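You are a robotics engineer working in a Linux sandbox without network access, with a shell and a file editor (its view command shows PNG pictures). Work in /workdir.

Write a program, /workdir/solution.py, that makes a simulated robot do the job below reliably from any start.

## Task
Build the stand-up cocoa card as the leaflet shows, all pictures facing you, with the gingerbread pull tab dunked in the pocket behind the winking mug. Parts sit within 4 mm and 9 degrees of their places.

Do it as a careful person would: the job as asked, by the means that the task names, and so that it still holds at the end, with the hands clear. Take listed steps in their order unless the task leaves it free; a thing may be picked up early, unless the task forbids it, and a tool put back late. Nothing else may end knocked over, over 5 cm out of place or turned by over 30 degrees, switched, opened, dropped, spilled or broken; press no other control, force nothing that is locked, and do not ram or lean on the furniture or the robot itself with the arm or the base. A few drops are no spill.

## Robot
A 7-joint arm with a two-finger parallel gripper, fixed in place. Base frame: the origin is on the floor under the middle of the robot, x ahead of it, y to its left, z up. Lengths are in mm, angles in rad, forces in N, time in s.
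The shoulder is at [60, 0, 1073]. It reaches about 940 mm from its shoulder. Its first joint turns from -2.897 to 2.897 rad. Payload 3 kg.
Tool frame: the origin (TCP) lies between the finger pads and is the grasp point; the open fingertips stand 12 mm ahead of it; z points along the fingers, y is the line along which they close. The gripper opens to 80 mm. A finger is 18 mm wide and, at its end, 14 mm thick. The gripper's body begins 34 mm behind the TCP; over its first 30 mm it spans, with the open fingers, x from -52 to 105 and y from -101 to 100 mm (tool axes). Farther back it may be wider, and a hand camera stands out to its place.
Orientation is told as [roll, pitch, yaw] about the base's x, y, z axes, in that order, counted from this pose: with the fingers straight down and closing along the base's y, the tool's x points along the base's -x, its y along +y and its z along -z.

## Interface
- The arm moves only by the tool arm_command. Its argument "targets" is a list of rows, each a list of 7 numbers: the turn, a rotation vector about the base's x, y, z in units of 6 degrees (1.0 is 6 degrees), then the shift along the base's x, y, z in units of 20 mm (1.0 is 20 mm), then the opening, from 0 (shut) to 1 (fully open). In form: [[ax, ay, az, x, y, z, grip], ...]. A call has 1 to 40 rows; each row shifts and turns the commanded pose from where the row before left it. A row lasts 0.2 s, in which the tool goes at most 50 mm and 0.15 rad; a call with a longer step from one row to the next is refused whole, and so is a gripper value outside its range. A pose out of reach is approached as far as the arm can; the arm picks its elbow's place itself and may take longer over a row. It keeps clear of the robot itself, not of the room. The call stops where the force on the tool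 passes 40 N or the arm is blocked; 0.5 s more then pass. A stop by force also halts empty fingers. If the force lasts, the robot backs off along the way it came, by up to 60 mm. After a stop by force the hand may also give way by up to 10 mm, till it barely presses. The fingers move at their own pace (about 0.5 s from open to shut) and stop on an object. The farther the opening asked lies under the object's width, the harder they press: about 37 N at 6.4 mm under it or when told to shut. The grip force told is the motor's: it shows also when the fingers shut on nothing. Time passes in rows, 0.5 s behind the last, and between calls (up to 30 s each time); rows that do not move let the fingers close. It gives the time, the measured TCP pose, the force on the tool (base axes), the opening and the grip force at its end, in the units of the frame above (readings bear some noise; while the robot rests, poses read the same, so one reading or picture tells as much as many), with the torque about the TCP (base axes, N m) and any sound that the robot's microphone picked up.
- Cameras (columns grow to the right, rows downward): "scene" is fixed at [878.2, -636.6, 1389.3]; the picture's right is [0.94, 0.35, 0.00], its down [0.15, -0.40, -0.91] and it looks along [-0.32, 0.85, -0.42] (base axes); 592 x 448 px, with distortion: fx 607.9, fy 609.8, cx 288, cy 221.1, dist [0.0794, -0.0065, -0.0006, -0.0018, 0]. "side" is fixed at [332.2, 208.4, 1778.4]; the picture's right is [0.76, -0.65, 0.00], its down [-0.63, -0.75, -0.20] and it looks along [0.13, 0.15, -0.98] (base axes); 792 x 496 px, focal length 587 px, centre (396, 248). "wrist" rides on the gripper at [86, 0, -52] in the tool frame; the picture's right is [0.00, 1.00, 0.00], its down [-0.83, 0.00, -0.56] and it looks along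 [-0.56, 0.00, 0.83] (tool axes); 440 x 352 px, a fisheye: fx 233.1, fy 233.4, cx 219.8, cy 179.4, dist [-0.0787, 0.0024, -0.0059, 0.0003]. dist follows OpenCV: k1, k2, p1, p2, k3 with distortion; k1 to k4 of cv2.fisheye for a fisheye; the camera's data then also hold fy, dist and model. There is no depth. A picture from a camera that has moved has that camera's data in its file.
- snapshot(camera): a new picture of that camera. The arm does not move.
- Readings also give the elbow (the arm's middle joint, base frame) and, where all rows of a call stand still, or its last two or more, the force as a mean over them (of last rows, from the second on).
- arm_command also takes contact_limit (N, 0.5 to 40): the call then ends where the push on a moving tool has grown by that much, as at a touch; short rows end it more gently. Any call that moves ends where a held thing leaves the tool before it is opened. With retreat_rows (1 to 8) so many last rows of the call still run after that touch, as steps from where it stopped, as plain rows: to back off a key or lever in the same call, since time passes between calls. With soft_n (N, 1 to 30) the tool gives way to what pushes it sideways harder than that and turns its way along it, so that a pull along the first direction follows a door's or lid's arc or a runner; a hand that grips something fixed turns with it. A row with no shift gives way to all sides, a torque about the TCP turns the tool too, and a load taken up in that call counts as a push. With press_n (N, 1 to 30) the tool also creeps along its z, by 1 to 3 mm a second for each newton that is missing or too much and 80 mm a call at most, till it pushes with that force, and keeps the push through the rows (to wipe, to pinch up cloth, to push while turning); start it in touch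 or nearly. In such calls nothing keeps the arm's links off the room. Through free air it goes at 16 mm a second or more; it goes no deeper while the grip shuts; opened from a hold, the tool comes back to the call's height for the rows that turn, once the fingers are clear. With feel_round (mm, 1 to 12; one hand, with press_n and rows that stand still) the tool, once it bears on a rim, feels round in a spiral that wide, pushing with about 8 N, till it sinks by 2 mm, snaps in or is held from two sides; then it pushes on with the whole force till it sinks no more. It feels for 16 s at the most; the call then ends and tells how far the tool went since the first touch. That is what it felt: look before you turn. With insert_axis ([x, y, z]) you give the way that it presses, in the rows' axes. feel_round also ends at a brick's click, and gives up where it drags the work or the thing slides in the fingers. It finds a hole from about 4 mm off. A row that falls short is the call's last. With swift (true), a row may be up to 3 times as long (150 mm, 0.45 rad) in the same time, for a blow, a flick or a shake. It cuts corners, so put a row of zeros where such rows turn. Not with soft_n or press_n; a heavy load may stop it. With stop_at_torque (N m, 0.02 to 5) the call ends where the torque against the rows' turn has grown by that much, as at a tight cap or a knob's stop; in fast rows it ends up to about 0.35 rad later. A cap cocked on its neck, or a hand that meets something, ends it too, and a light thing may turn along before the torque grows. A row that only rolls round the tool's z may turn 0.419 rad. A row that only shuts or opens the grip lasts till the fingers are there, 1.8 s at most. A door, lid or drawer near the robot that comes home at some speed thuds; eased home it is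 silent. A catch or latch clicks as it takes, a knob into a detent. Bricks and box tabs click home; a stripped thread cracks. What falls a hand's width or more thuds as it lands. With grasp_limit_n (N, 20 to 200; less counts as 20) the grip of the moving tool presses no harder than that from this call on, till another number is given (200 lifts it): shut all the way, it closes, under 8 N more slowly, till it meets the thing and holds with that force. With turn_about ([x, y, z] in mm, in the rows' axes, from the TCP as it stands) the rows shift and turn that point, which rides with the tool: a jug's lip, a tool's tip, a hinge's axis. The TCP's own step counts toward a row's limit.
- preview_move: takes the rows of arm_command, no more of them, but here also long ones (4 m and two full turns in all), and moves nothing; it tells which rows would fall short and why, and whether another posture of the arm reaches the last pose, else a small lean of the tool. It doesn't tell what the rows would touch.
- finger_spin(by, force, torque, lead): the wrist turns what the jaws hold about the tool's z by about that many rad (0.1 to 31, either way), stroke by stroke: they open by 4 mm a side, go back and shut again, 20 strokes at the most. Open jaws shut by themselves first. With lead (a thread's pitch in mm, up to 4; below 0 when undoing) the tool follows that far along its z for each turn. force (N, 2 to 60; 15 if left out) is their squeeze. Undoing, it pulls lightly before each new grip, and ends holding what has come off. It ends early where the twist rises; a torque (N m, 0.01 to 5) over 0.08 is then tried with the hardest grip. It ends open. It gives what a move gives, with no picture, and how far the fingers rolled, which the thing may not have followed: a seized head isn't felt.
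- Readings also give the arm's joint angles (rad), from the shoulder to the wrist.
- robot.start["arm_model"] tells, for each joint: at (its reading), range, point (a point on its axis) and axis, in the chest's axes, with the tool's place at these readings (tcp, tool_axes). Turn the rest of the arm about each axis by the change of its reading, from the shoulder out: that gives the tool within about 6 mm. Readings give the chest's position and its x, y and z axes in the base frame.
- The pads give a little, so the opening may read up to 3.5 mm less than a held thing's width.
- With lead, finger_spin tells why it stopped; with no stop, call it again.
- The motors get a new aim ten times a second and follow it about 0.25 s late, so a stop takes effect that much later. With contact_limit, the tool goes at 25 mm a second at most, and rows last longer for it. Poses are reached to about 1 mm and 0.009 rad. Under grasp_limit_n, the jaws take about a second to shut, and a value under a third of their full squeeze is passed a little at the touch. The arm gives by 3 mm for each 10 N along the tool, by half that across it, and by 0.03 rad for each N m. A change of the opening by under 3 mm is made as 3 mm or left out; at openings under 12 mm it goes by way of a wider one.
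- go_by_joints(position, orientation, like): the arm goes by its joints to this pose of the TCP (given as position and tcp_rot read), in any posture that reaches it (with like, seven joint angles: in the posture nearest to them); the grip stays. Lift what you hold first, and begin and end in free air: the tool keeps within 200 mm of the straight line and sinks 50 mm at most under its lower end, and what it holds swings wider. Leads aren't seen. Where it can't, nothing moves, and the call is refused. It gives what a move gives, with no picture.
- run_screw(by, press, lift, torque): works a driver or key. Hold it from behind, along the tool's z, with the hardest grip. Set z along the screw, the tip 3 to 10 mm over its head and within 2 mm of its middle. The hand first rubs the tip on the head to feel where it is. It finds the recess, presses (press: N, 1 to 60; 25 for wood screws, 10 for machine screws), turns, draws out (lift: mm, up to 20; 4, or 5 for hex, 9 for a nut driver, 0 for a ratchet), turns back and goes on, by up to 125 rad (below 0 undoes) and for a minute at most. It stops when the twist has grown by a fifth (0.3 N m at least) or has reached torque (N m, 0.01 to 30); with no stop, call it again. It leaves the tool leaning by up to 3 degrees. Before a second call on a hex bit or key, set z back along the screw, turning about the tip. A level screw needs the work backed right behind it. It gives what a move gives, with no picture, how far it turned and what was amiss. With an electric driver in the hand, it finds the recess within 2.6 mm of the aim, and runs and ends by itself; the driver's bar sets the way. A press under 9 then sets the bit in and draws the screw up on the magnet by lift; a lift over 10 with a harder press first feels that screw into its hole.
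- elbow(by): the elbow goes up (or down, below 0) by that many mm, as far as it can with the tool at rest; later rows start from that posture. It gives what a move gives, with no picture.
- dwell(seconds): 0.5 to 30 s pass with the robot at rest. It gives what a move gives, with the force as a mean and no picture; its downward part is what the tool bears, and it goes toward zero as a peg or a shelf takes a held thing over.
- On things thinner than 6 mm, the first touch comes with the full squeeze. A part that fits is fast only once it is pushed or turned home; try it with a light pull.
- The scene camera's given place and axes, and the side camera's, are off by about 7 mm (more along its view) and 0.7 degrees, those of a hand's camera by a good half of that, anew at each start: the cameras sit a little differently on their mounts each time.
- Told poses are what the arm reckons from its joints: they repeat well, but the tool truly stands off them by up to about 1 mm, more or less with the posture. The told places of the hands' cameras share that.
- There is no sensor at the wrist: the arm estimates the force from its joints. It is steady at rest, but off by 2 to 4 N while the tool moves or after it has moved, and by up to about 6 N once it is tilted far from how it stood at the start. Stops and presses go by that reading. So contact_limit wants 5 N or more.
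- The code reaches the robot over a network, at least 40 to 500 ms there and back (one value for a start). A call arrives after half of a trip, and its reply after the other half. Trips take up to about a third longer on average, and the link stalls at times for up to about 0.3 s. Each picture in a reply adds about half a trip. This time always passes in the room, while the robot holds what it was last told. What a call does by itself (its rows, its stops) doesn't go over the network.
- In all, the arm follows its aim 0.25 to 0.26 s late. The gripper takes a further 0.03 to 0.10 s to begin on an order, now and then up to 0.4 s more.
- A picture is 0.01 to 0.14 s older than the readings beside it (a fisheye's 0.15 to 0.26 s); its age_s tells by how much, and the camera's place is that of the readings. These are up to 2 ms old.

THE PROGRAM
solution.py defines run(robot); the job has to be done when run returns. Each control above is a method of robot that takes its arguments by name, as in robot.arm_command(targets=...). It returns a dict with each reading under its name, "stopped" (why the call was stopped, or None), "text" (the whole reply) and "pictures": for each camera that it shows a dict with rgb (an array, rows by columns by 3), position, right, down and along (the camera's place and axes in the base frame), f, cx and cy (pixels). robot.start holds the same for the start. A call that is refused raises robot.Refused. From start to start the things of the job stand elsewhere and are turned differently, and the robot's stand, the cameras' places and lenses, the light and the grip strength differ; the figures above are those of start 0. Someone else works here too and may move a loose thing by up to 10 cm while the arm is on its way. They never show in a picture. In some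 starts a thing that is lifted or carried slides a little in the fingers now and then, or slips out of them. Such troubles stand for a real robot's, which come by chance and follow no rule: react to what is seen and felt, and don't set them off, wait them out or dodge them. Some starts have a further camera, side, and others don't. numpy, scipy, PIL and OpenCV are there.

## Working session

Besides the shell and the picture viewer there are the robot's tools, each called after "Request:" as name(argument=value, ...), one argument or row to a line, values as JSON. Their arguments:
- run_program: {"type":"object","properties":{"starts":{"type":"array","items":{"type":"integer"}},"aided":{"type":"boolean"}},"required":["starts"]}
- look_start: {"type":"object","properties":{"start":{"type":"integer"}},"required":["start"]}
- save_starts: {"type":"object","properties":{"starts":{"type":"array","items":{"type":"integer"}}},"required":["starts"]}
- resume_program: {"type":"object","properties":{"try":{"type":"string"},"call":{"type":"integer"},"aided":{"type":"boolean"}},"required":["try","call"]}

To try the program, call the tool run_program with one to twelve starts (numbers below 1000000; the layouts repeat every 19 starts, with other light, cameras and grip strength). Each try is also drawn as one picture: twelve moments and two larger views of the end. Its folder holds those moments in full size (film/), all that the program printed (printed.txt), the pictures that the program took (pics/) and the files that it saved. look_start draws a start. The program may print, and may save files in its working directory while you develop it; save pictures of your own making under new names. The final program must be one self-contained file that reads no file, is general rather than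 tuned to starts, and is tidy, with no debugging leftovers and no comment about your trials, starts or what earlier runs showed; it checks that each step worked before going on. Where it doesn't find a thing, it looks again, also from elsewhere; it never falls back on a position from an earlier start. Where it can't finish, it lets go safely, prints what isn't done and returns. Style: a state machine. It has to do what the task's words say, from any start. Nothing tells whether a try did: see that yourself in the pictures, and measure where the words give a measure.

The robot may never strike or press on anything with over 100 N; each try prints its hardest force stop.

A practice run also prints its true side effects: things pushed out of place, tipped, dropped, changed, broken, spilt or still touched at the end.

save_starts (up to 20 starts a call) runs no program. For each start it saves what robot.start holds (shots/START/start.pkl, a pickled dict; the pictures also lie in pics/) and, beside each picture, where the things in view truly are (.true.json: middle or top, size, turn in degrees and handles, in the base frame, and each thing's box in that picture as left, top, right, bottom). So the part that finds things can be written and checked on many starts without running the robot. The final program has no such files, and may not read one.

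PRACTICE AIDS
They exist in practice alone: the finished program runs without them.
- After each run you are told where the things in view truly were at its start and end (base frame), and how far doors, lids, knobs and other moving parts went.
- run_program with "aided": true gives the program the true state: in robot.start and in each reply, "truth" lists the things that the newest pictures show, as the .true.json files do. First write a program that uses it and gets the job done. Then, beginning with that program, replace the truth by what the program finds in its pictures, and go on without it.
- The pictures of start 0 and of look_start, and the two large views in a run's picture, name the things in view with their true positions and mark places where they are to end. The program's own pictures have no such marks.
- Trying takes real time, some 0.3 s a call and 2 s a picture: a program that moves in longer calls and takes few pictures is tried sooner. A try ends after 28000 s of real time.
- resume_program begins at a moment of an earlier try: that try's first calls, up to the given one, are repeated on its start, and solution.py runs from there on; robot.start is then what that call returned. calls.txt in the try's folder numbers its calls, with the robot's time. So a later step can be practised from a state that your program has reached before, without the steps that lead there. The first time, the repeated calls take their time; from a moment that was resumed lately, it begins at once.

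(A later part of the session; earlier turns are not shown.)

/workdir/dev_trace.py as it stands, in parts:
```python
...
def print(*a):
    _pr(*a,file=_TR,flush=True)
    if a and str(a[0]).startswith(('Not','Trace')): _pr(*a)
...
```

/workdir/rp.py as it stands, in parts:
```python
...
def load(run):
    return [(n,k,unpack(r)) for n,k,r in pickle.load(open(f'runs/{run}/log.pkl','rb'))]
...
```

View /workdir/runs/045_start102/film.png

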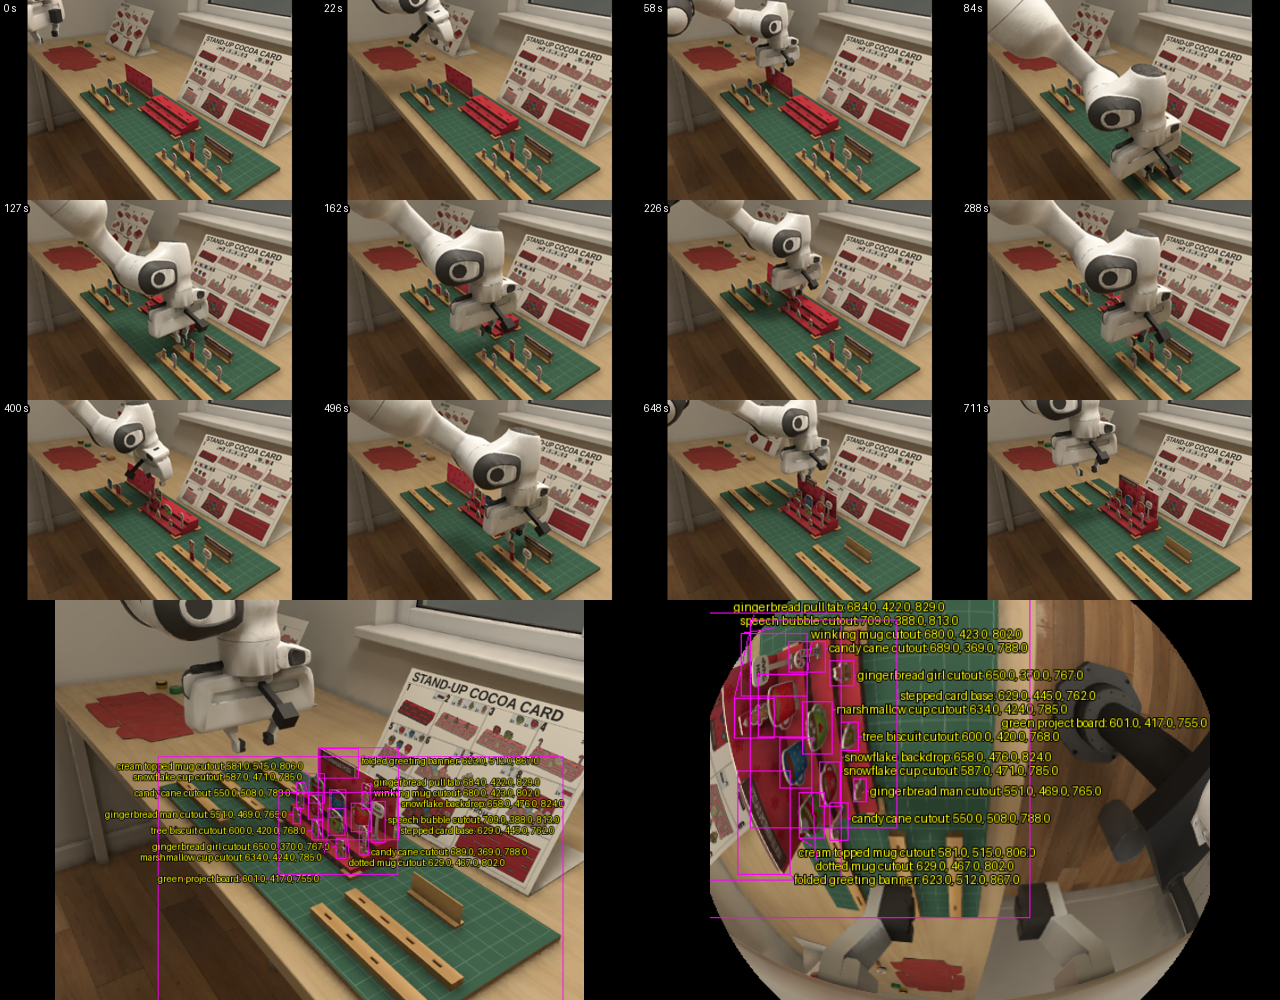

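```bash
cd /workdir && ls runs/045_start102/pics | grep png | tail -16; python3 -c "
import cv2,glob,numpy as np
fs=sorted(glob.glob('runs/045_start102/pics/*_wrist.png'))[-14:]
ims=[cv2.putText(cv2.imread(f),f.split('/')[-1],(10,20),0,0.6,(0,255,255),2) for f in fs]
while len(ims)%4: ims.append(np.zeros_like(ims[0]))
cv2.imwrite('m.png',np.vstack([np.hstack(ims[i:i+4]) for i in range(0,len(ims),4)]))
"; cat src/d_view.py
```

```text
481_wrist.png
484_wrist.png
498_wrist.png
512_wrist.png
515_wrist.png
518_wrist.png
521_wrist.png
524_wrist.png
526_wrist.png
528_wrist.png
532_wrist.png
535_wrist.png
538_wrist.png
541_wrist.png
544_wrist.png
547_wrist.png
# --------------------------------------------------------------------------------------------
# Pictures
# --------------------------------------------------------------------------------------------

class View:
    """A picture with its camera's lens and told pose (base frame)."""

    def __init__(self, picture, opening=None):
        self.rgb = np.asarray(picture["rgb"], np.float32)
        axes = np.column_stack([picture["right"], picture["down"], picture["along"]])
        self.told = pose(picture["position"], Rotation.from_matrix(axes).as_matrix())
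        self.focus = np.array([picture["f"], picture.get("fy", picture["f"])])
        self.centre = np.array([picture["cx"], picture["cy"]])
        self.dist = picture.get("dist", np.zeros(5))
        self.fisheye = picture.get("model") == "fisheye"
        self.opening = opening      # of the fingers, for a picture of the hand's camera
        self.drift = np.zeros(6)    # how the tool truly stood off its told pose
        self.kit = None             # the kit's pose as this picture shows it
        self.screens = np.zeros((0, 6))     # blocks round the parts that were in the way

    def pixels(self, points):
        """Where points, given in the camera's frame, show."""
        k, flat = self.dist, points[..., :2]
        if self.fisheye:
            radius = np.linalg.norm(flat, axis=-1, keepdims=True) + 1e-9
            angle = np.minimum(np.arctan2(radius, points[..., 2:]), 1.3)
            flat = flat / radius * angle * np.polyval([k[3], k[2], k[1], k[0], 1], angle ** 2)
        else:
            flat = np.clip(flat / np.maximum(points[..., 2:], 1e-3), -1.5, 1.5)
            square = (flat ** 2).sum(axis=-1, keepdims=True)
            skew = np.array([k[3], k[2]])
            flat = (flat * (np.polyval([k[4], k[1], k[0], 1], square) + 2 * (flat @ skew)[..., None])
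                    + skew * square)
        return flat * self.focus + self.centre

    def shows(self, pixels):
        inside = ((pixels > 4) & (pixels < np.array(self.rgb.shape[1::-1]) - 5)).all(axis=-1)
        if self.fisheye:
            inside &= np.linalg.norm((pixels - self.centre) / self.focus, axis=-1) < 0.87
        return inside

    def colours(self, pixels):
        """The colours at a two-dimensional array of pixels."""
        return cv2.remap(self.rgb, pixels.astype(np.float32), None, cv2.INTER_LINEAR,
                         borderMode=cv2.BORDER_REPLICATE)


def shares(rgb):
    """The shares of red and of green in colours."""
    return (rgb[..., :2] + 1) / (rgb.sum(axis=-1, keepdims=True) + 3)


def board_stencil(yaw, cell):
    """What a plan of the turned kit should show: (green, red) weights about its origin."""
    span = np.arange(-470, 470 + cell / 2, cell)
    spots = mesh(span, span) @ turn("z", yaw)[:2, :2]

    def within(blocks, by=0.0):
        return np.any([((spots > block[0:4:2]) & (spots < block[1:4:2])).all(axis=-1)
                       for block in grown(blocks, by)], axis=0)

    board = within(BOARD)
    green = 1.0 * (board & ~within(FIXTURES, 8)) - within(FIXTURES) - (within(BOARD, 30) & ~board)
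    red = 2.0 * within(TIERS) - 0.5 * (within(TIERS, 25) & ~within(TIERS))
    return np.dstack([green, red]).astype(np.float32)


def search_board(views, cameras, middle, spread, heights, yaws, cell):
    """Matches the kit's plan to the views laid flat. Gives the kit's pose and a score up to 1."""
    span = np.arange(-470 - spread, 470 + spread + cell / 2, cell)
    stencils = [board_stencil(yaw, cell) for yaw in yaws]
    best_score, best = -np.inf, None
    for height in heights:
        ground = mesh(middle[0] + span, middle[1] + span, [height])[:, :, 0]
        plan, count = np.zeros(ground.shape[:2] + (2,), np.float32), 0
        for view, camera in zip(views, cameras):
            pixels = view.pixels(apply(invert(camera), ground))
            seen = view.shows(pixels)
            if view.fisheye:
                seen &= pixels[..., 1] < view.centre[1] + 0.2 * view.focus[1]
            red, green = np.moveaxis(shares(view.colours(pixels)), -1, 0)
            plan += seen[..., None] * np.clip(np.dstack([green - red - 0.03, red - 0.53]) / 0.03, -1, 1)
            count = count + seen
        plan /= np.sqrt(np.maximum(count, 1), dtype=np.float32)[..., None]
        for yaw, stencil in zip(yaws, stencils):
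            scores = cv2.matchTemplate(plan, stencil, cv2.TM_CCORR) / np.abs(stencil).sum()
            cell_index = np.unravel_index(scores.argmax(), scores.shape)
            place = np.asarray(middle[:2]) - spread + np.array(cell_index) * cell
            faces_robot = place @ turn("z", yaw)[:2, 1] > 0
            if faces_robot and scores.max() > best_score:
                best_score, best = scores.max(), pose([*place, height], turn("z", yaw))
    return best, best_score


STEP, RIDGE, DARK = range(3)    # a change of colour, a pale line, the outline of a dark patch


def line_points(lines, spacing):
    """Points along (start, end, kind) lines, with the line's direction and kind at each."""
    points, directions, kinds = [], [], []
    for start, end, kind in lines:
        way = np.subtract(end, start)
        count = max(int(np.linalg.norm(way) / spacing), 3)
        points.append(np.linspace(start, end, count + 2)[1:-1])
        directions.append(np.tile(way / np.linalg.norm(way), (count, 1)))
        kinds += [kind] * count
    return np.vstack(points), np.vstack(directions), np.array(kinds)


def top_edges(block, kind):
    """The right, front, left and back edge of a block's top."""
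    left, right, front, back, _, top = block
    corners = [(right, back, top), (right, front, top), (left, front, top), (left, back, top)]
    return [(start, end, kind) for start, end in zip(corners, corners[1:] + corners[:1])]


def board_lines():
    """The board's ruling, and the top edges of the board and of its racks."""
    lines = [((u, -190, 0), (u, 110, 0), RIDGE) for u in range(-375, 376, 25)]
    lines += [((-375, v, 0), (375, v, 0), RIDGE) for v in range(-190, 111, 25)]
    for block in [BOARD, BANNER_STAND] + CARD_RACKS:
        lines += top_edges(block, STEP)
    return line_points(lines, 4.5)


def base_lines():
    """The edges of the base's steps and slots."""
    lines = top_edges(TIERS[-1], STEP)
    for block in TIERS[:-1]:
        lines += top_edges(block, STEP)[:3]
    for u, v, z, half in SLOTS:
        lines += top_edges((u - half - 0.5, u + half + 0.5, v - 1.5, v + 1.5, 0, z - 0.5), DARK)[:3]
    return line_points(lines, 3)


def pad_lines(opening):
    """The tips and backs of the black finger pads in the tool's frame."""
    lines = []
    for side in (1, -1):
        for edge in (((1.5, 9.4), (8, 9.4)), ((9, 8), (9, -5))):
            ends = [(8.2, side * (opening / 2 + y), z) for y, z in edge]
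            lines.append((*ends[::side], DARK))
    return line_points(lines, 0.8)


def find_lines(view, points, directions, kinds, reach):
    """Looks up to reach pixels across lines (camera's frame) for where they truly show.

    Gives which were found, their pixels, and the direction across them.
    """
    pixels = view.pixels(points)
    along = view.pixels(points + directions / 2) - pixels
    along /= np.linalg.norm(along, axis=1, keepdims=True) + 1e-9
    across = along @ np.array([[0.0, 1.0], [-1.0, 0.0]])
    offsets = np.arange(-reach - 4, reach + 4.1, 0.5)
    spots = pixels[:, None] + across[:, None] * offsets[:, None]
    profile = np.mean([view.colours(spots + along[:, None] * k) for k in (-1.5, 0, 1.5)], axis=0)
    grey = profile.mean(axis=2)
    slope = gaussian_filter1d(profile, 1.6, axis=1, order=1)
    strength = np.choose(kinds[:, None], [
        2 * np.linalg.norm(slope, axis=2),
        -24 * gaussian_filter1d(grey, 2.2, axis=1, order=2, mode="nearest", truncate=6),
        -4 * slope.mean(axis=2) * (np.roll(grey, -4, axis=1) < 1.6 * grey.min(axis=1, keepdims=True) + 25)])
    best = np.where(np.abs(offsets) <= reach, strength, -np.inf).argmax(axis=1)
    offset = offsets[0] + 0.5 * summit(strength, best)
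    found = (strength[np.arange(len(best)), best] > 5) & (np.abs(offset) <= reach)
    found &= (kinds != RIDGE) | (profile[..., 1] > 1.05 * profile[..., 0]).all(axis=1)
    return found, (pixels + across * offset[:, None])[found], across[found]


# How far a fit may expect each thing to be off, in mm and mrad: the tool at each view (six
# numbers), the camera on its mount (six), and the kit (u, v, z, turn).
TOOL_DOUBT, SURE = [0.6] * 3 + [1.5] * 3, [0] * 6
CALIBRATING = TOOL_DOUBT + [4, 4, 8, 8, 8, 8] + [50, 50, 50, 50]
FINDING_AGAIN = TOOL_DOUBT + SURE + [50, 50, 5, 50]
FOLLOWING_BOARD = TOOL_DOUBT + SURE + [3, 3, 0, 8]
FOLLOWING_BASE = SURE + SURE + [1, 1, 0, 5]


class Sight:
    """Knows where the kit stands and how the hand's camera sits, by fitting lines to views."""

    def __init__(self, mount):
        self.mount = mount              # the camera's told pose in the tool's frame
        self.mount_error = np.zeros(6)
        self.kit = None                 # the kit's pose in the base frame
        self.board, self.base = board_lines(), base_lines()
        self.lines = [np.concatenate(pair) for pair in zip(self.board, self.base)]
        self.ends = line_points([edge for block in TIERS + CARD_RACKS + [BANNER_STAND]
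                                 for edge in top_edges(block, STEP)[::2]], 3)

    @property
    def eye(self):
        return self.mount @ nudge(self.mount_error)

    def tool(self, view):
        """The tool's true pose at a fitted view, in the kit's frame."""
        return invert(view.kit) @ view.told @ invert(self.mount) @ nudge(view.drift)

    def camera(self, view):
        return self.tool(view) @ self.eye

    def visible(self, view, points, blocks=()):
        """Which points of the kit's frame the view shows, past the hand and these blocks."""
        camera = self.camera(view)
        seen = view.shows(view.pixels(apply(invert(camera), points)))
        hand = grown(hand_blocks(view.opening)[:-1], 2)
        seen[seen] = ~hidden(apply(invert(self.tool(view)), points[seen]), self.eye[:3, 3], hand)
        seen[seen] = ~hidden(points[seen], camera[:3, 3], grown(blocks, 0))
        return seen

    def colours(self, view, points):
        return view.colours(view.pixels(apply(invert(self.camera(view)), points)))

    def _matches(self, view, lines, reach, with_pads):
        """Lists (points, whether they ride with the tool, pixels found, direction across)."""
        camera = self.camera(view)
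        use = np.linalg.norm(lines[0] - camera[:3, 3], axis=1) < max(260, 1.6 * camera[2, 3])
        use[use] = self.visible(view, lines[0][use], np.vstack([grown(FIXTURES, -1), view.screens]))
        sets = [([item[use] for item in lines], False, invert(camera))] if use.any() else []
        if with_pads:
            sets.append((pad_lines(view.opening), True, invert(self.eye)))
        matches = []
        for (points, directions, kinds), rides, to_camera in sets:
            found, pixels, across = find_lines(view, apply(to_camera, points),
                                               directions @ to_camera[:3, :3].T, kinds, reach)
            matches.append((points[found], rides, pixels, across))
        return matches, use.sum()

    def _misses(self, view, matches, change):
        """Pixels by which the matches are missed after a change of (drift, mount, kit)."""
        eye = self.mount @ nudge(self.mount_error + change[6:12])
        kit = view.kit @ nudge([*change[12:15], 0, 0, change[15]])
        camera = invert(kit) @ view.told @ invert(self.mount) @ nudge(view.drift + change[:6]) @ eye
        return np.concatenate([np.zeros(0)] + [
            ((view.pixels(apply(invert(eye if rides else camera), points)) - pixels) * across).sum(axis=1)
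            for points, rides, pixels, across in matches])

    def _fit(self, views, lines, reaches, doubt):
        """Fits what is in doubt. Gives the share of the lines in view found where they belong."""
        free, count = np.flatnonzero(doubt), len(views)
        doubts = np.r_[doubt[:6] * count, doubt[6:]] + 1e-6
        moved = np.zeros(4)
        for reach in reaches:
            matches, expected = zip(*(self._matches(view, lines, reach, any(doubt[6:12])) for view in views))
            for _ in range(3):
                state = np.r_[np.ravel([view.drift for view in views]), self.mount_error, moved]
                normal, pull = np.diag(doubts ** -2), state / doubts ** 2 * (doubts > 1e-3)
                hits = 0
                for k, view in enumerate(views):
                    misses = self._misses(view, matches[k], np.zeros(16))
                    slopes = np.column_stack([(self._misses(view, matches[k], 0.01 * axis) - misses) / 0.01
                                              for axis in np.eye(16)[free]])
                    weights = (1 + (misses / (0.25 * reach)) ** 2) ** -2
                    own = np.r_[6 * k:6 * k + 6, 6 * count:len(state)][free]
                    normal[np.ix_(own, own)] += slopes.T @ (slopes * weights[:, None])
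                    pull[own] += slopes.T @ (weights * misses)
                    hits += (np.abs(misses) < 0.7).sum()
                step = -np.linalg.solve(normal, pull)
                self.mount_error, moved = self.mount_error + step[-10:-4], moved + step[-4:]
                for k, view in enumerate(views):
                    view.drift = view.drift + step[6 * k:6 * k + 6]
                    view.kit = view.kit @ nudge([*step[-4:-1], 0, 0, step[-1]])
        return hits / max(sum(expected), 1)

    def fit_kit(self, views, reaches, doubt):
        """Fits the kit's pose, and the mount if in doubt, to views. Tells whether they agree."""
        for view in views:
            view.kit = self.kit
        agreement = self._fit(views, self.lines, reaches, doubt)
        self.kit = views[0].kit
        return agreement > 0.5

    def follow(self, view, at_base):
        """Fits the kit's pose to a view, and tells whether it's still about where it was.

        The board slides easily and the base has some play on it, so at the base its own edges count.
        The ruling repeats, so a long slide to the side shows only in the ends of the racks and steps.
        """
        view.kit = self.kit
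        if self._fit([view], self.board, (8, 5, 3, 2), FOLLOWING_BOARD) < 0.45:
            return False
        if at_base:
            self._fit([view], self.base, (6, 4, 2), FOLLOWING_BASE)
        matches, expected = self._matches(view, self.ends, 3, False)
        if (np.abs(self._misses(view, matches, np.zeros(16))) < 1.5).sum() < 0.25 * expected - 3:
            return False
        self.kit = view.kit
        return True

    def find_fingers(self, views):
        """Shifts the mount so that the dark pads lie about where they show."""
        shifts = mesh(np.arange(-11, 12), np.arange(-11, 12), np.arange(-20, 21, 2)).reshape(-1, 3)
        score = -0.0005 * (shifts ** 2).sum(axis=1)
        for view in views:
            points, directions, _ = pad_lines(view.opening)
            for sign in (1, -1):
                beside = apply(invert(self.mount), points + sign * np.cross((1.2, 0, 0), directions))
                grey = view.colours(view.pixels(beside - shifts[:, None])).mean(axis=2)
                score += sign * np.log(grey + 10).mean(axis=1)
        self.mount_error = np.r_[shifts[score.argmax()], 0, 0, 0]
```

View /workdir/m.png

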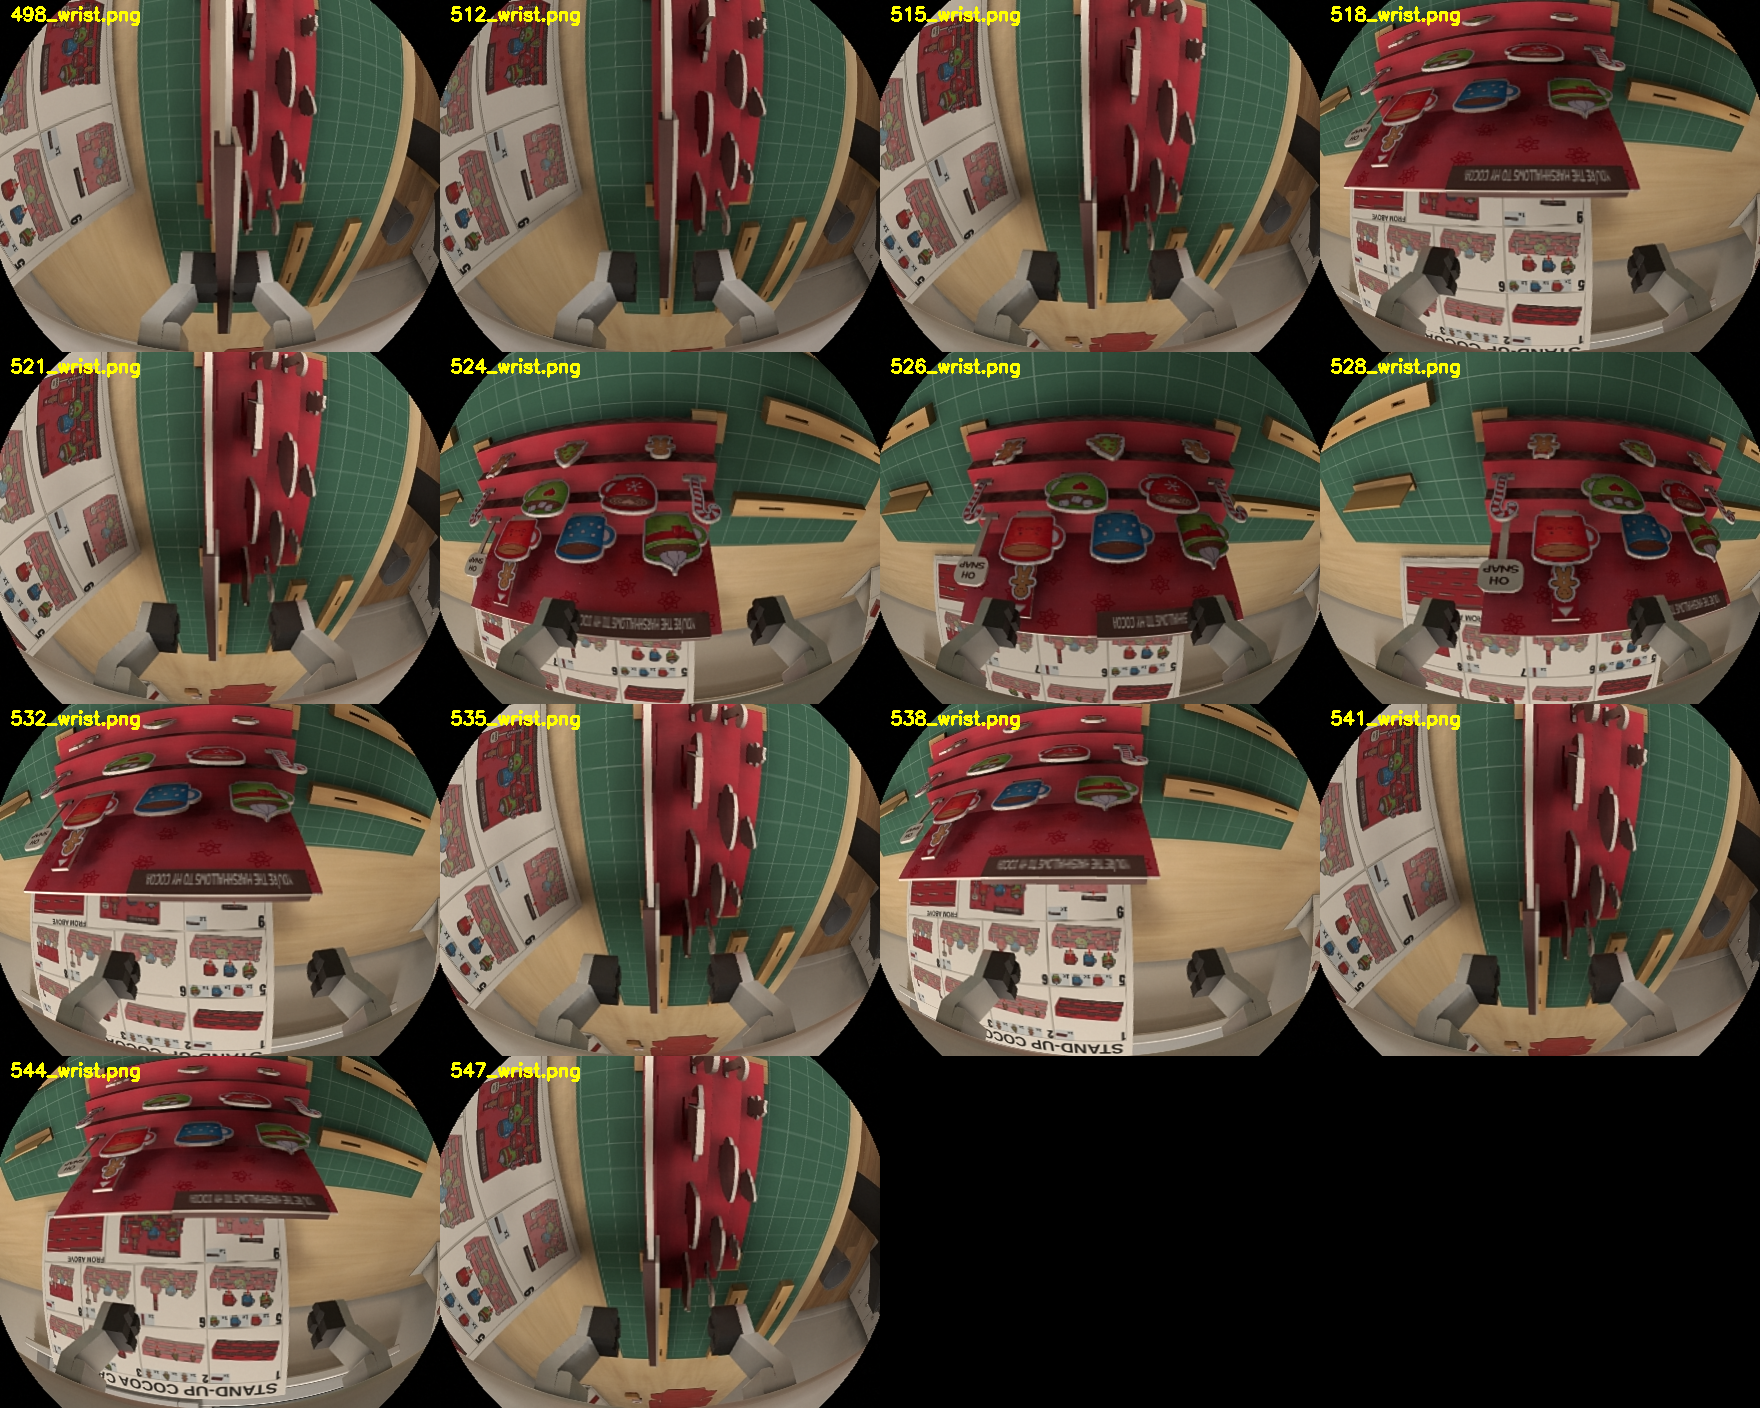

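```bash
cd /workdir && cat ends.py dev_trace.py dev_log.py build.py tr.sh; ls runs | awk -F_ '{print $1}' | uniq -c | tr '\n' ' '
```

```text
import sys,re,glob,numpy as np
np.set_printoptions(precision=1,suppress=True,linewidth=200)
D={}
for f in sys.argv[1:]:
    for l in open(f+'/trace.txt'):
        m=re.match(r'END (.{16}) \[(.*?)\] (\S+) (\S+)',l)
        if m:
            p=np.array(m[2].split(),float);n=m[1]
            if abs(p[0])<110 and abs(p[1])<60 and int(m[4])<10:
                if 'cane' in n: n+='L' if p[0]<0 else 'R'
                D.setdefault(n,[]).append([*p,int(m[4])])
for n,v in D.items():
    v=np.array(v);print('%-18s'%n,len(v),'u %.1f'%v[:,0].mean(),v[:,0],'v',v[:,1],'tilt',v[:,3].astype(int))
_TR=open('trace.txt','w');_pr=print
def print(*a):
    _pr(*a,file=_TR,flush=True)
    if a and str(a[0]).startswith(('Not','Trace')): _pr(*a)
_K=turn('z',-45)
def _true(job):
    out={}
    T=LOG.truth or []
    if 'O' not in LOG.__dict__:
        S=LOG.start.get('truth')
        if not S: return out
        ref={'gingerbread man cutout':(289.5,-150),'gingerbread girl cutout':(184.6,-150),'speech bubble cutout':(289.5,-85),'folded greeting banner':(249.7,5),'snowflake cup cutout':(-200.6,-150),'dotted mug cutout':(-338.9,-70),'cream topped mug cutout':(-188.5,-70),'marshmallow cup cutout':(-331,-150)}
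        LOG.O=np.mean([np.array(t['centre'][:2]+[741])-_K@[*ref[t['name']],0] for t in S if t['name'] in ref],axis=0)
    return [(t['name'],(np.array(t['centre'])-LOG.O)@_K,t['yaw']+45,t['tilt'],np.array(t['foot_top_z'])-741,apply(invert(job.sight.kit),t['centre'])) for t in T if 'yaw' in t]
def _wrap():
    look=Job.look
    def l(self):
        try: v=look(self)
        except Astray: print('! look astray',len(LOG.log)-1,LOG.agr[-1:]);raise
        p=self.part;s=''
        if p is not None and (self.holding or p.foot is not None):
            P=self.held if self.holding else p.pose
            lo,hi=p.bounds;c=apply(P,((lo[0]+hi[0])/2,0,(hi[1]+(0 if p.rides else -9.5))/2))
            key=p.name.replace('left ','').replace('right ','')
            m=sorted([t for t in _true(self) if key in t[0]],key=lambda t:np.linalg.norm(t[1]-c))
            if m: s='%s true-est %s yaw %.0f tilt %.0f'%('HELD' if self.holding else 'stand',np.round(m[0][5]-c,1),m[0][2],m[0][3])
        LOG.looks.append((len(LOG.log)-1,v.kit,v.drift,self.sight.mount_error,p and p.name,self.holding and self.grip.hold.copy()))
        print('  #%d t%.0f'%(len(LOG.log)-1,self.arm.reading['t']),np.array(LOG.agr[-2:]),np.round(self.here[:3,3],1),s);LOG.agr.clear()
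        return v
    Job.look=l
    def after(cls,n,fmt):
        f=getattr(cls,n)
        def w(self,*a,**k):
            r=f(self,*a,**k);t=fmt(self,r,*a,**k)
            if t: print(t)
            return r
        setattr(cls,n,w)
    after(Sight,'_fit',lambda s,r,*a:LOG.agr.append(r))
    after(Job,'note_lean',lambda s,r,v,p:'     lean %s %.1f'%(p.name,p.lean))
    fl=find_loose
    def f(sc,p,near,reach):
        P,e=fl(sc,p,near,reach);c=apply(P,p.middle);key=p.name.replace('left ','').replace('right ','')
        m=sorted([t for t in _true(LOG.job) if key in t[0]],key=lambda t:np.linalg.norm(t[5]-c))
        print('FOUND #%d %.2f'%(len(LOG.log)-1,e),np.round(c),'up',P[:3,2],'face',-P[:3,1],*([np.round(m[0][5]-c,1),'yaw %.0f tilt %.0f'%((m[0][2]+180)%360-180,m[0][3])] if m else []))
        LOG.found.append((len(LOG.log)-1,p.name,P,e,near,[(q.name,q.foot,q.lean,q.loose,q.face) for q in LOG.job.parts]));return P,e
    globals()['find_loose']=f
    after(Job,'stroke',lambda s,r,k:'STROKE %s at %s by %s twist %.0f yaw %.0f lean %.0f edge %s'%('press' if k.press else 'push',np.round(k.poses[0][:3,3]),np.round((k.poses[-1]-k.poses[0])[:3,3]),hand_yaw(k.poses[-1])-hand_yaw(k.poses[0]),hand_yaw(k.poses[0]),np.degrees(np.arcsin(k.poses[0][1,2])),s.table_edge and round(s.table_edge,1)))
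    sp=Job.spot
    def spot(s):
        f=s.part.foot.copy();r=sp(s);print('     spot',s.part.name,None if s.part.foot is None else np.round(s.part.foot[0]-f[0],2));return r
    Job.spot=spot
    after(Job,'steady',lambda s,r,p,l:'   steady %s %s'%(p.name,l))
    after(Job,'go',lambda s,r,t,o=None,**k:(s.holding and k.get('contact_limit') and s.goal is not None and abs(s.here[0,3])<130) and '     push left %.1f %s at %s'%(s.left,'' if r else 'STOP',np.round(apply(s.held,(0,0,s.part.lowest))-s.goal,1)[:2]) or (not r and not s.holding and k.get('contact_limit')!=5 and '! stopped #%d %s'%(len(LOG.log)-1,s.arm.reading['stopped'][:90])))
    after(Arm,'feel_in',lambda s,r,w:'     feel left %.1f %s'%(LOG.job.left,(s.reading['stopped'] or 'None')[17:70]))
    mf=match_face
    def m(S,v,p,b,**k):
        r=mf(S,v,p,b,**k);print('     face',p.name,r[0],'%.2f'%r[1]);return r
    globals()['match_face']=m
    step=Job.step
    def st(self,s):
        LOG.job=self
        r=step(self,s);g=self.grip
        if s is State.TAKE and self.holding: print('TOOK',self.part.name,np.round(g.hold[:3,3],1),'tilt %.0f'%np.degrees(np.arctan2(g.hold[2,0],g.hold[0,0])),g.take_lean,g.put_lean,'w',self.arm.width,self.arm.reading['finger_force'])
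        if s is State.SURVEY: print([round(float(p.foot[0]),1) for p in self.parts if p.foot is not None],self.sight.mount_error)
        if s is State.SCOOP and self.holding: print('SCOOPED',np.round(g.hold[:3,3],1),g.hold[:3,2],'w',self.arm.width)
        if r.name in('GIVE_UP','LOCATE','HALT','SCOOP') or r is s or (r.name=='SEARCH' and s.name not in('SLIDE','TOPPLE')) or (r.name=='TAKE' and s.name!='SPOT'): print('! #%d'%(len(LOG.log)-1),self.part and self.part.name,s.name,'->',r.name,np.round(self.here[:3,3]))
        return r
    Job.step=st
    leave=Job.leave
    def lv(self):
        r=leave(self)
        if LOG.start.get('truth'):
            self.arm.view('scene')
            B=([t[1]*(1,1,0) for t in _true(self) if 'base' in t[0]]+[0])[0]
            for t in _true(self): print('END %-16s'%t[0][:16],np.round(t[1]-B,1),*t[2:5])
        return r
    Job.leave=lv
_wrap()
import pickle as _pickle, traceback as _tb
np.set_printoptions(precision=2,suppress=True,linewidth=200)
class _Log:
    def __init__(s,robot):
        s._r=robot;s.looks=[];s.found=[];s.agr=[];s.Refused=robot.Refused;s.start=robot.start;s.log=[('start',{},s._pack(robot.start))];s.truth=robot.start.get('truth')
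    def _pack(s,r):
        r=dict(r)
        if r.get('pictures'): r['pictures']={k:dict(p,rgb=cv2.imencode('.png',np.asarray(p['rgb'],np.uint8))[1].tobytes()) for k,p in r['pictures'].items()}
        return r
    def __getattr__(s,n):
        f=getattr(s._r,n)
        def g(**k):
            r=f(**k);s.log.append((n,k,s._pack(r)))
            if 'truth' in r and n=='snapshot': s.truth=r['truth']
            return r
        return g
_run=run
def run(robot):
    global LOG
    LOG=r=_Log(robot)
    try: _run(r)
    except Exception: print(_tb.format_exc())
    S=r.job.sight;_pickle.dump((S.kit,S.mount,S.mount_error,r.looks),open('cal.pkl','wb'))
    _pickle.dump(r.found,open('found.pkl','wb'))
    _pickle.dump(r.log,open('log.pkl','wb'))
import sys,glob
dev=sys.argv[1:] 
src=''.join(open(f).read() for f in sorted(glob.glob('/workdir/src/[a-y]_*.py')))
open('/workdir/core.py','w').write(src)
open('/workdir/solution.py','w').write(src+''.join('\n\n'+open(f).read() for f in dev))
#!/bin/bash
# tr.sh RUN : short trace
grep -v -e '^  #' -e '^END' -e '     lean' -e '     spot' -e '     face' -e '   steady' -e '^\[' -e 'SEARCH -> SEARCH' runs/$1/trace.txt | sed -e 's/  */ /g' -e 's/\[ /[/g' -e 's/\. /  /g' -e 's/\.\]/]/g' -e 's/  */ /g' -e 's/ edge.*//' -e 's/it sank and.*//' -e 's/ face \[[^]]*\]//' -e 's/stopped in row [0-9]*: the force on the tool//' -e 's/ as much as was.*//' -e 's/(the readings.*//' | cut -c1-130
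      1 002       1 003       1 004       1 005       1 006       6 007       2 008       2 009       4 010       2 011       1 012       1 013       3 014       8 015       1 016       4 017       1 018       1 019       1 020       1 021       1 022       1 023       1 024       1 025       6 026       2 027       2 028       4 029       5 030       3 031       1 032       3 033       6 034       5 035       2 036       1 037       1 038       1 039       1 040       1 041       3 042       3 043       3 044      10 045 
```

```bash
cd /workdir && python3 ends.py $(for d in runs/01[4-9]* runs/02* runs/03*; do [ -f $d/trace.txt ] && grep -q '^END' $d/trace.txt && echo $d; done) 2>&1 | cut -c1-700
```

```text
snowflake backdr   34 u 0.3 [ 0.7 -0.  -0.  -0.  -0.   0.7 -0.7  0.7 -0.  -0.  -0.   0.7 -0.   0.7 -0.   0.7  0.7  0.7  2.8  0.7 -0.   0.7 -0.7 -0.7  1.4  0.7  1.4 -0.7  0.7 -0.  -0.7 -0.  -0.   0.7] v [43.1 42.4 41.  42.4 42.4 43.1 43.1 43.1 43.8 42.4 42.4 38.9 42.4 38.9 46.7 43.1 43.1 41.7 42.4 43.1 42.4 43.1 41.7 43.1 42.4 43.1 42.4 43.1 43.1 42.4 43.1 43.8 43.8 43.1] tilt [0 0 2 0 0 0 0 0 0 0 0 6 0 6 6 0 0 1 0 0 0 0 0 0 0 0 0 0 0 0 0 0 0 0]
folded greeting    21 u -51.4 [-49.5 -50.9 -50.9 -51.6 -53.  -49.5 -51.6 -50.9 -50.2 -51.6 -53.  -53.  -52.3 -52.3 -50.9 -50.9 -52.3 -50.9 -52.3 -50.9 -50.9] v [42.4 42.4 41.  43.1 43.1 42.4 43.1 43.8 43.1 43.1 43.1 43.1 42.4 41.  46.7 43.8 42.4 43.8 42.4 43.8 43.8] tilt [0 0 2 0 0 0 0 0 0 0 0 0 0 1 0 0 0 0 0 0 0]
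green project bo   46 u -0.2 [ 0.   0.7 -0.7  0.7 -1.4  0.   1.4  0.7  0.  -2.1  2.1 -0.7  0.7  1.4  0.  -1.4 -0.7 -0.7 -0.7  0.   0.7  0.7  1.4 -2.1  0.7  1.4  0.  -1.4 -0.7 -4.2 -0.7  0.   0.   0.7  0.7  0.   0.7 -1.4 -0.7
 -0.7  0.   0.   0.7 -1.4 -1.4  0. ] v [-39.6 -40.3 -40.3 -40.3 -41.  -39.6 -41.  -38.9 -41.  -40.3 -38.9 -40.3 -40.3 -41.  -41.  -41.  -38.9 -38.9 -38.9 -41.  -38.9 -38.9 -41.  -44.5 -40.3 -39.6 -39.6 -39.6 -40.3 -39.6 -40.3 -39.6 -41.
 -40.3 -38.9 -39.6 -38.9 -39.6 -38.9 -40.3 -39.6 -39.6 -38.9 -41.  -41.  -39.6] tilt [0 0 0 0 0 0 0 0 0 0 0 0 0 0 0 0 0 0 0 0 0 0 0 0 0 0 0 0 0 0 0 0 0 0 0 0 0 0 0 0 0 0 0 0 0 0]
stepped card bas   46 u 0.0 [0. 0. 0. 0. 0. 0. 0. 0. 0. 0. 0. 0. 0. 0. 0. 0. 0. 0. 0. 0. 0. 0. 0. 0. 0. 0. 0. 0. 0. 0. 0. 0. 0. 0. 0. 0. 0. 0. 0. 0. 0. 0. 0. 0. 0. 0.] v [0. 0. 0. 0. 0. 0. 0. 0. 0. 0. 0. 0. 0. 0. 0. 0. 0. 0. 0. 0. 0. 0. 0. 0. 0. 0. 0. 0. 0. 0. 0. 0. 0. 0. 0. 0. 0. 0. 0. 0. 0. 0. 0. 0. 0. 0.] tilt [0 0 0 0 0 0 0 0 0 0 0 0 0 0 0 0 0 0 0 0 0 0 0 0 0 0 0 0 0 0 0 0 0 0 0 0 0 0 0 0 0 0 0 0 0 0]
gingerbread man    36 u -72.0 [-71.4 -71.4 -71.4 -72.1 -71.4 -70.7 -72.8 -71.4 -71.4 -71.4 -72.1 -72.1 -71.4 -71.4 -71.4 -71.4 -71.4 -72.1 -73.5 -72.8 -70.7 -72.1 -72.8 -72.1 -75.7 -72.8 -72.8 -71.4 -71.4 -72.1 -71.4 -72.8 -72.1
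 -72.1 -72.1 -71.4] v [-37.5 -37.5 -37.5 -38.2 -37.5 -38.2 -37.5 -38.9 -37.5 -37.5 -38.2 -38.2 -37.5 -37.5 -37.5 -38.9 -37.5 -38.2 -35.4 -37.5 -38.2 -38.2 -37.5 -38.2 -33.2 -37.5 -38.9 -37.5 -38.9 -38.2 -37.5 -37.5 -36.8
 -38.2 -38.2 -38.9] tilt [0 0 0 0 0 0 0 0 0 0 0 0 0 0 0 0 0 0 0 0 0 0 0 0 0 0 0 0 0 0 0 0 0 0 0 0]
tree biscuit cut   34 u -2.7 [-3.5 -2.8 -2.8 -2.1 -2.1 -1.4 -2.1 -2.1 -2.8 -2.8 -2.8 -2.8 -2.8 -2.1 -2.1 -2.8 -4.2 -2.8 -1.4 -2.8 -4.2 -2.8 -6.4 -2.1 -2.1 -2.1 -2.1 -2.8 -2.8 -3.5 -3.5 -2.8 -1.4 -2.1] v [-37.5 -38.2 -38.2 -37.5 -37.5 -38.2 -37.5 -37.5 -38.2 -38.2 -36.8 -38.2 -38.2 -37.5 -37.5 -38.2 -38.2 -38.2 -38.2 -38.2 -38.2 -38.2 -37.5 -37.5 -38.9 -37.5 -38.9 -38.2 -38.2 -37.5 -40.3 -38.2 -38.2
 -38.9] tilt [0 0 0 0 0 0 0 0 0 0 6 0 0 0 0 0 0 0 0 0 0 0 0 0 0 0 0 0 0 0 6 0 0 0]
gingerbread girl   35 u 68.0 [67.2 67.9 67.9 67.9 68.6 67.2 68.6 68.6 67.9 68.6 67.9 68.6 67.9 67.9 67.9 67.9 67.9 67.9 67.2 69.3 67.9 66.5 67.9 64.3 68.6 68.6 68.6 68.6 68.6 67.9 67.9 67.9 67.9 69.3 68.6] v [-37.5 -38.2 -38.2 -38.2 -37.5 -40.3 -37.5 -37.5 -36.8 -37.5 -38.2 -37.5 -38.2 -38.2 -38.2 -38.2 -38.2 -41.  -38.9 -38.2 -38.2 -38.2 -38.2 -43.1 -37.5 -38.9 -37.5 -38.9 -37.5 -38.2 -38.2 -39.6 -38.2
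 -39.6 -38.9] tilt [0 0 0 0 0 5 0 0 0 0 0 0 0 0 0 0 0 6 0 0 0 0 0 0 0 0 0 0 0 0 0 0 0 6 0]
candy cane cutouL  30 u -99.7 [ -99.7 -100.4  -99.7  -99.7  -99.7  -99.7  -99.7  -99.   -99.   -99.7  -99.7  -99.   -99.7 -100.4  -99.7  -99.7  -99.7  -99.7 -101.1  -99.7 -100.4  -98.3  -99.   -99.7  -99.7 -100.4  -99.7  -99.7
  -99.   -99. ] v [-10.6 -11.3 -10.6 -10.6 -12.  -10.6 -10.6 -11.3 -11.3  -7.8 -10.6 -11.3  -6.4  -9.9  -9.2 -10.6 -12.  -10.6  -3.5 -10.6 -11.3 -10.6 -11.3 -10.6  -9.2 -11.3  -9.2 -10.6 -11.3 -11.3] tilt [0 0 0 0 0 0 0 0 0 6 0 0 5 0 6 0 4 0 0 0 0 0 0 0 0 0 0 0 0 0]
snowflake cup cu   36 u -48.4 [-48.1 -48.1 -48.1 -48.1 -47.4 -49.5 -48.1 -48.8 -47.4 -48.1 -47.4 -48.1 -48.8 -48.1 -48.8 -49.5 -48.1 -48.1 -48.1 -48.8 -47.4 -47.4 -48.8 -48.8 -50.2 -48.1 -48.8 -48.8 -49.5 -48.1 -48.1 -48.8 -48.1
 -48.8 -48.1 -48.1] v [ -9.9 -11.3 -11.3 -11.3 -10.6  -9.9 -11.3 -10.6 -10.6 -11.3 -10.6 -11.3 -10.6 -11.3 -10.6 -11.3 -11.3 -11.3  -9.9 -10.6  -9.2 -10.6 -12.  -10.6  -7.8  -9.9 -12.  -10.6 -11.3  -9.9  -9.9 -10.6  -9.9
 -10.6 -11.3 -11.3] tilt [0 0 0 0 0 0 0 0 0 0 0 0 0 0 0 0 0 0 0 0 6 0 4 0 0 0 0 0 0 0 0 0 0 0 0 0]
marshmallow cup    31 u 19.3 [19.8 19.8 19.8 19.1 19.1 20.5 19.8 19.8 19.8 18.4 18.4 19.8 19.1 18.4 18.4 19.8 19.1 19.1 18.4 17.7 19.1 19.8 20.5 19.8 19.8 19.1 19.8 18.4 19.1 19.8 19.1] v [ -9.9 -11.3 -11.3 -10.6 -10.6 -10.6  -9.9 -11.3 -11.3 -11.3 -11.3 -11.3 -10.6 -11.3 -11.3 -11.3 -13.4 -10.6 -11.3 -12.  -10.6 -11.3 -10.6 -11.3  -9.9 -10.6 -11.3  -9.9 -10.6 -11.3 -10.6] tilt [0 0 0 0 0 0 0 0 0 0 0 0 0 1 0 0 6 0 0 0 0 0 0 0 0 0 0 6 0 0 0]
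candy cane cutouR  29 u 97.0 [96.2 96.9 96.9 97.6 96.9 96.9 96.9 97.6 96.2 96.9 96.9 97.6 96.9 97.6 97.6 96.9 96.9 96.2 95.5 97.6 96.9 97.6 97.6 96.9 96.9 96.2 96.9 97.6 97.6] v [-11.3 -10.6 -10.6  -9.9 -10.6 -10.6 -10.6 -11.3 -11.3 -10.6 -10.6  -8.5 -10.6 -12.7 -11.3 -10.6 -13.4 -11.3 -17.7  -8.5 -12.   -9.9  -8.5 -10.6 -12.  -11.3 -13.4 -11.3 -11.3] tilt [0 0 0 0 0 0 0 0 0 0 0 6 0 0 0 0 5 0 0 6 0 0 6 0 0 0 0 0 0]
cream topped mug   30 u -83.2 [-82.7 -82.7 -83.4 -82.  -83.4 -84.1 -83.4 -83.4 -84.1 -84.1 -82.7 -84.1 -82.7 -83.4 -82.7 -82.7 -82.7 -83.4 -82.7 -84.1 -83.4 -83.4 -83.4 -82.7 -83.4 -83.4 -82.  -83.4 -82.7 -83.4] v [16.3 16.3 15.6 19.8 12.7 16.3 18.4 15.6 16.3 16.3 16.3 16.3 20.5 17.  16.3 16.3 14.8 15.6 21.9 16.3 15.6 17.  15.6 19.1 17.  15.6 17.  15.6 16.3 15.6] tilt [0 0 0 7 6 0 6 0 0 0 0 0 6 0 0 0 4 0 0 0 0 0 0 6 0 0 0 0 0 0]
dotted mug cutou   29 u -15.6 [-15.6 -15.6 -16.3 -14.1 -15.6 -16.3 -16.3 -14.8 -16.3 -15.6 -15.6 -14.8 -16.3 -15.6 -15.6 -15.6 -16.3 -15.6 -14.8 -15.6 -16.3 -15.6 -15.6 -14.8 -15.6 -14.8 -15.6 -14.8 -15.6] v [15.6 15.6 16.3 15.6 17.  16.3 16.3 16.3 16.3 15.6 17.  19.1 16.3 15.6 15.6 17.  16.3 17.  16.3 15.6 16.3 15.6 17.  16.3 15.6 16.3 15.6 16.3 15.6] tilt [0 0 0 0 0 0 0 0 0 0 0 5 0 0 0 0 0 0 0 0 0 0 0 0 0 0 0 0 0]
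winking mug cuto   28 u 52.3 [52.3 53.  53.  52.3 53.  51.6 51.6 52.3 52.3 51.6 52.3 53.  52.3 52.3 52.3 51.6 51.6 53.  52.3 53.  52.3 51.6 52.3 51.6 53.  51.6 52.3 52.3] v [19.8 20.5 20.5 21.2 20.5 20.5 20.5 19.8 19.8 20.5 19.8 20.5 19.8 19.8 19.8 20.5 20.5 16.3 19.8 20.5 19.8 20.5 19.8 20.5 19.1 20.5 19.8 19.8] tilt [3 3 3 3 3 3 3 3 3 3 3 3 3 3 3 3 3 3 3 3 3 3 3 3 3 3 3 3]
speech bubble cu   26 u 97.1 [97.6 98.3 97.6 96.9 96.2 97.6 98.3 98.3 97.6 97.6 96.2 96.2 97.6 96.2 95.5 96.2 97.6 96.2 97.6 97.6 96.2 96.9 97.6 98.3 95.5 96.9] v [12.7 16.3 17.  16.3 17.  17.  16.3 12.  15.6 15.6 15.6 14.1 19.8 12.7 19.1  5.7 17.  15.6 17.  15.6 19.8 19.1 15.6 13.4 19.1 14.8] tilt [6 0 0 0 0 0 0 6 0 0 0 0 6 6 6 6 0 0 0 0 6 6 0 0 6 0]
gingerbread pull   21 u 55.7 [56.6 55.9 55.9 55.2 55.9 55.2 54.4 57.3 55.2 55.2 55.9 55.9 58.7 55.9 55.9 55.2 55.2 55.2 55.2 55.2 55.2] v [24.  23.3 23.3 24.  23.3 24.  23.3 23.3 22.6 22.6 23.3 23.3 19.1 23.3 23.3 22.6 24.  22.6 22.6 24.  22.6] tilt [7 4 3 7 3 6 3 6 3 3 3 7 4 5 3 3 6 4 4 7 5]
```

```bash
cd /workdir && for d in runs/015* runs/017*; do echo $d; grep -e 'lean speech' -e 'steady speech' -e 'END speech' $d/trace.txt | tr '\n' ' '; echo; done
```

```text
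runs/015_start0
END speech bubble cu [290.6 -85.6  43. ] 0.0 0 [ 3. 83.] 
runs/015_start1
END speech bubble cu [289.2 -85.6  43. ] 0.0 0 [ 3. 83.] 
runs/015_start2
END speech bubble cu [97.6 12.7 72. ] 0.0 6 [ 33. 112.] 
runs/015_start4
END speech bubble cu [291.3 -86.3  43. ] 0.0 0 [ 3. 83.] 
runs/015_start5
END speech bubble cu [98.3 16.3 72. ] 0.0 0 [ 33. 112.] 
runs/015_start6
END speech bubble cu [97.6 17.  72. ] 0.0 0 [ 33. 112.] 
runs/015_start7
END speech bubble cu [326.7 -90.5  25. ] 0.0 84 [ 6. 45.] 
runs/015_start8
END speech bubble cu [96.9 16.3 72. ] 0.0 0 [ 33. 112.] 
runs/017_start0
     lean speech bubble -0.2      lean speech bubble 0.6 END speech bubble cu [96.2 17.  72. ] 0.0 0 [ 33. 112.] 
runs/017_start11
     lean speech bubble 0.1      lean speech bubble -1.4 END speech bubble cu [97.6 17.  72. ] 0.0 0 [ 33. 112.] 
runs/017_start15
     lean speech bubble -0.0      lean speech bubble -5.8      lean speech bubble -5.8    steady speech bubble 0.0      lean speech bubble 0.9 END speech bubble cu [98.3 16.3 72. ] 0.0 0 [ 33. 112.] 
runs/017_start4
     lean speech bubble 0.0      lean speech bubble -5.8      lean speech bubble -5.7    steady speech bubble 0.0      lean speech bubble -5.8      lean speech bubble -5.7    steady speech bubble 0.0      lean speech bubble -0.4      lean speech bubble 6.0 END speech bubble cu [98.3 12.  72. ] 0.0 6 [ 33. 112.] 
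```

```bash
cd /workdir && cat runs/045_start101/pics/$(ls runs/045_start101/pics | grep json | tail -1); echo; python3 - <<'E'
import json,glob,numpy as np
for s in range(100,110):
    d=f'runs/045_start{s}'
    fs=sorted(glob.glob(d+'/pics/*_wrist.json'))
    K=np.array([[.7071,-.7071,0],[.7071,.7071,0],[0,0,1]])
    odd=[]
    for f in fs:
        j=json.load(open(f)); r=K@np.array(j['right']); yaw=np.degrees(np.arctan2(-r[0],r[1]))
        if abs(abs(yaw)-60)<8 or abs(abs(yaw)-120)<8: odd.append(f.split('/')[-1][:3])
    calls=open(d+'/calls.txt').read().splitlines()
    print(s,len(fs),len(calls),calls[-1],'search views:',odd, open(d+'/printed.txt').read().strip())
E
```

```text
{"position": [520.5, 308.3, 918.8], "right": [-0.7058, 0.7084, 0.0017], "down": [0.4589, 0.4554, 0.7629], "along": [0.5396, 0.5394, -0.6465], "f": 233.1, "cx": 219.8, "cy": 179.4, "fy": 233.4, "dist": [-0.0787, 0.0024, -0.0059, 0.0003], "model": "fisheye", "age_s": 0.217}
100 95 493 493 808.8 s arm_command search views: [] 
101 103 550 550 810.2 s arm_command search views: [] 
102 97 500 500 711.1 s arm_command search views: [] Not done: the banner (it wasn't seen to sit at its place).
103 91 466 466 859.9 s arm_command search views: [] 
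104 113 588 588 933.8 s arm_command search views: [] 
105 93 493 493 784.1 s arm_command search views: [] 
106 92 480 480 736.7 s arm_command search views: [] 
107 92 474 474 751.7 s arm_command search views: [] 
108 94 486 486 832.7 s arm_command search views: [] 
109 93 494 494 834.4 s arm_command search views: [] 
```

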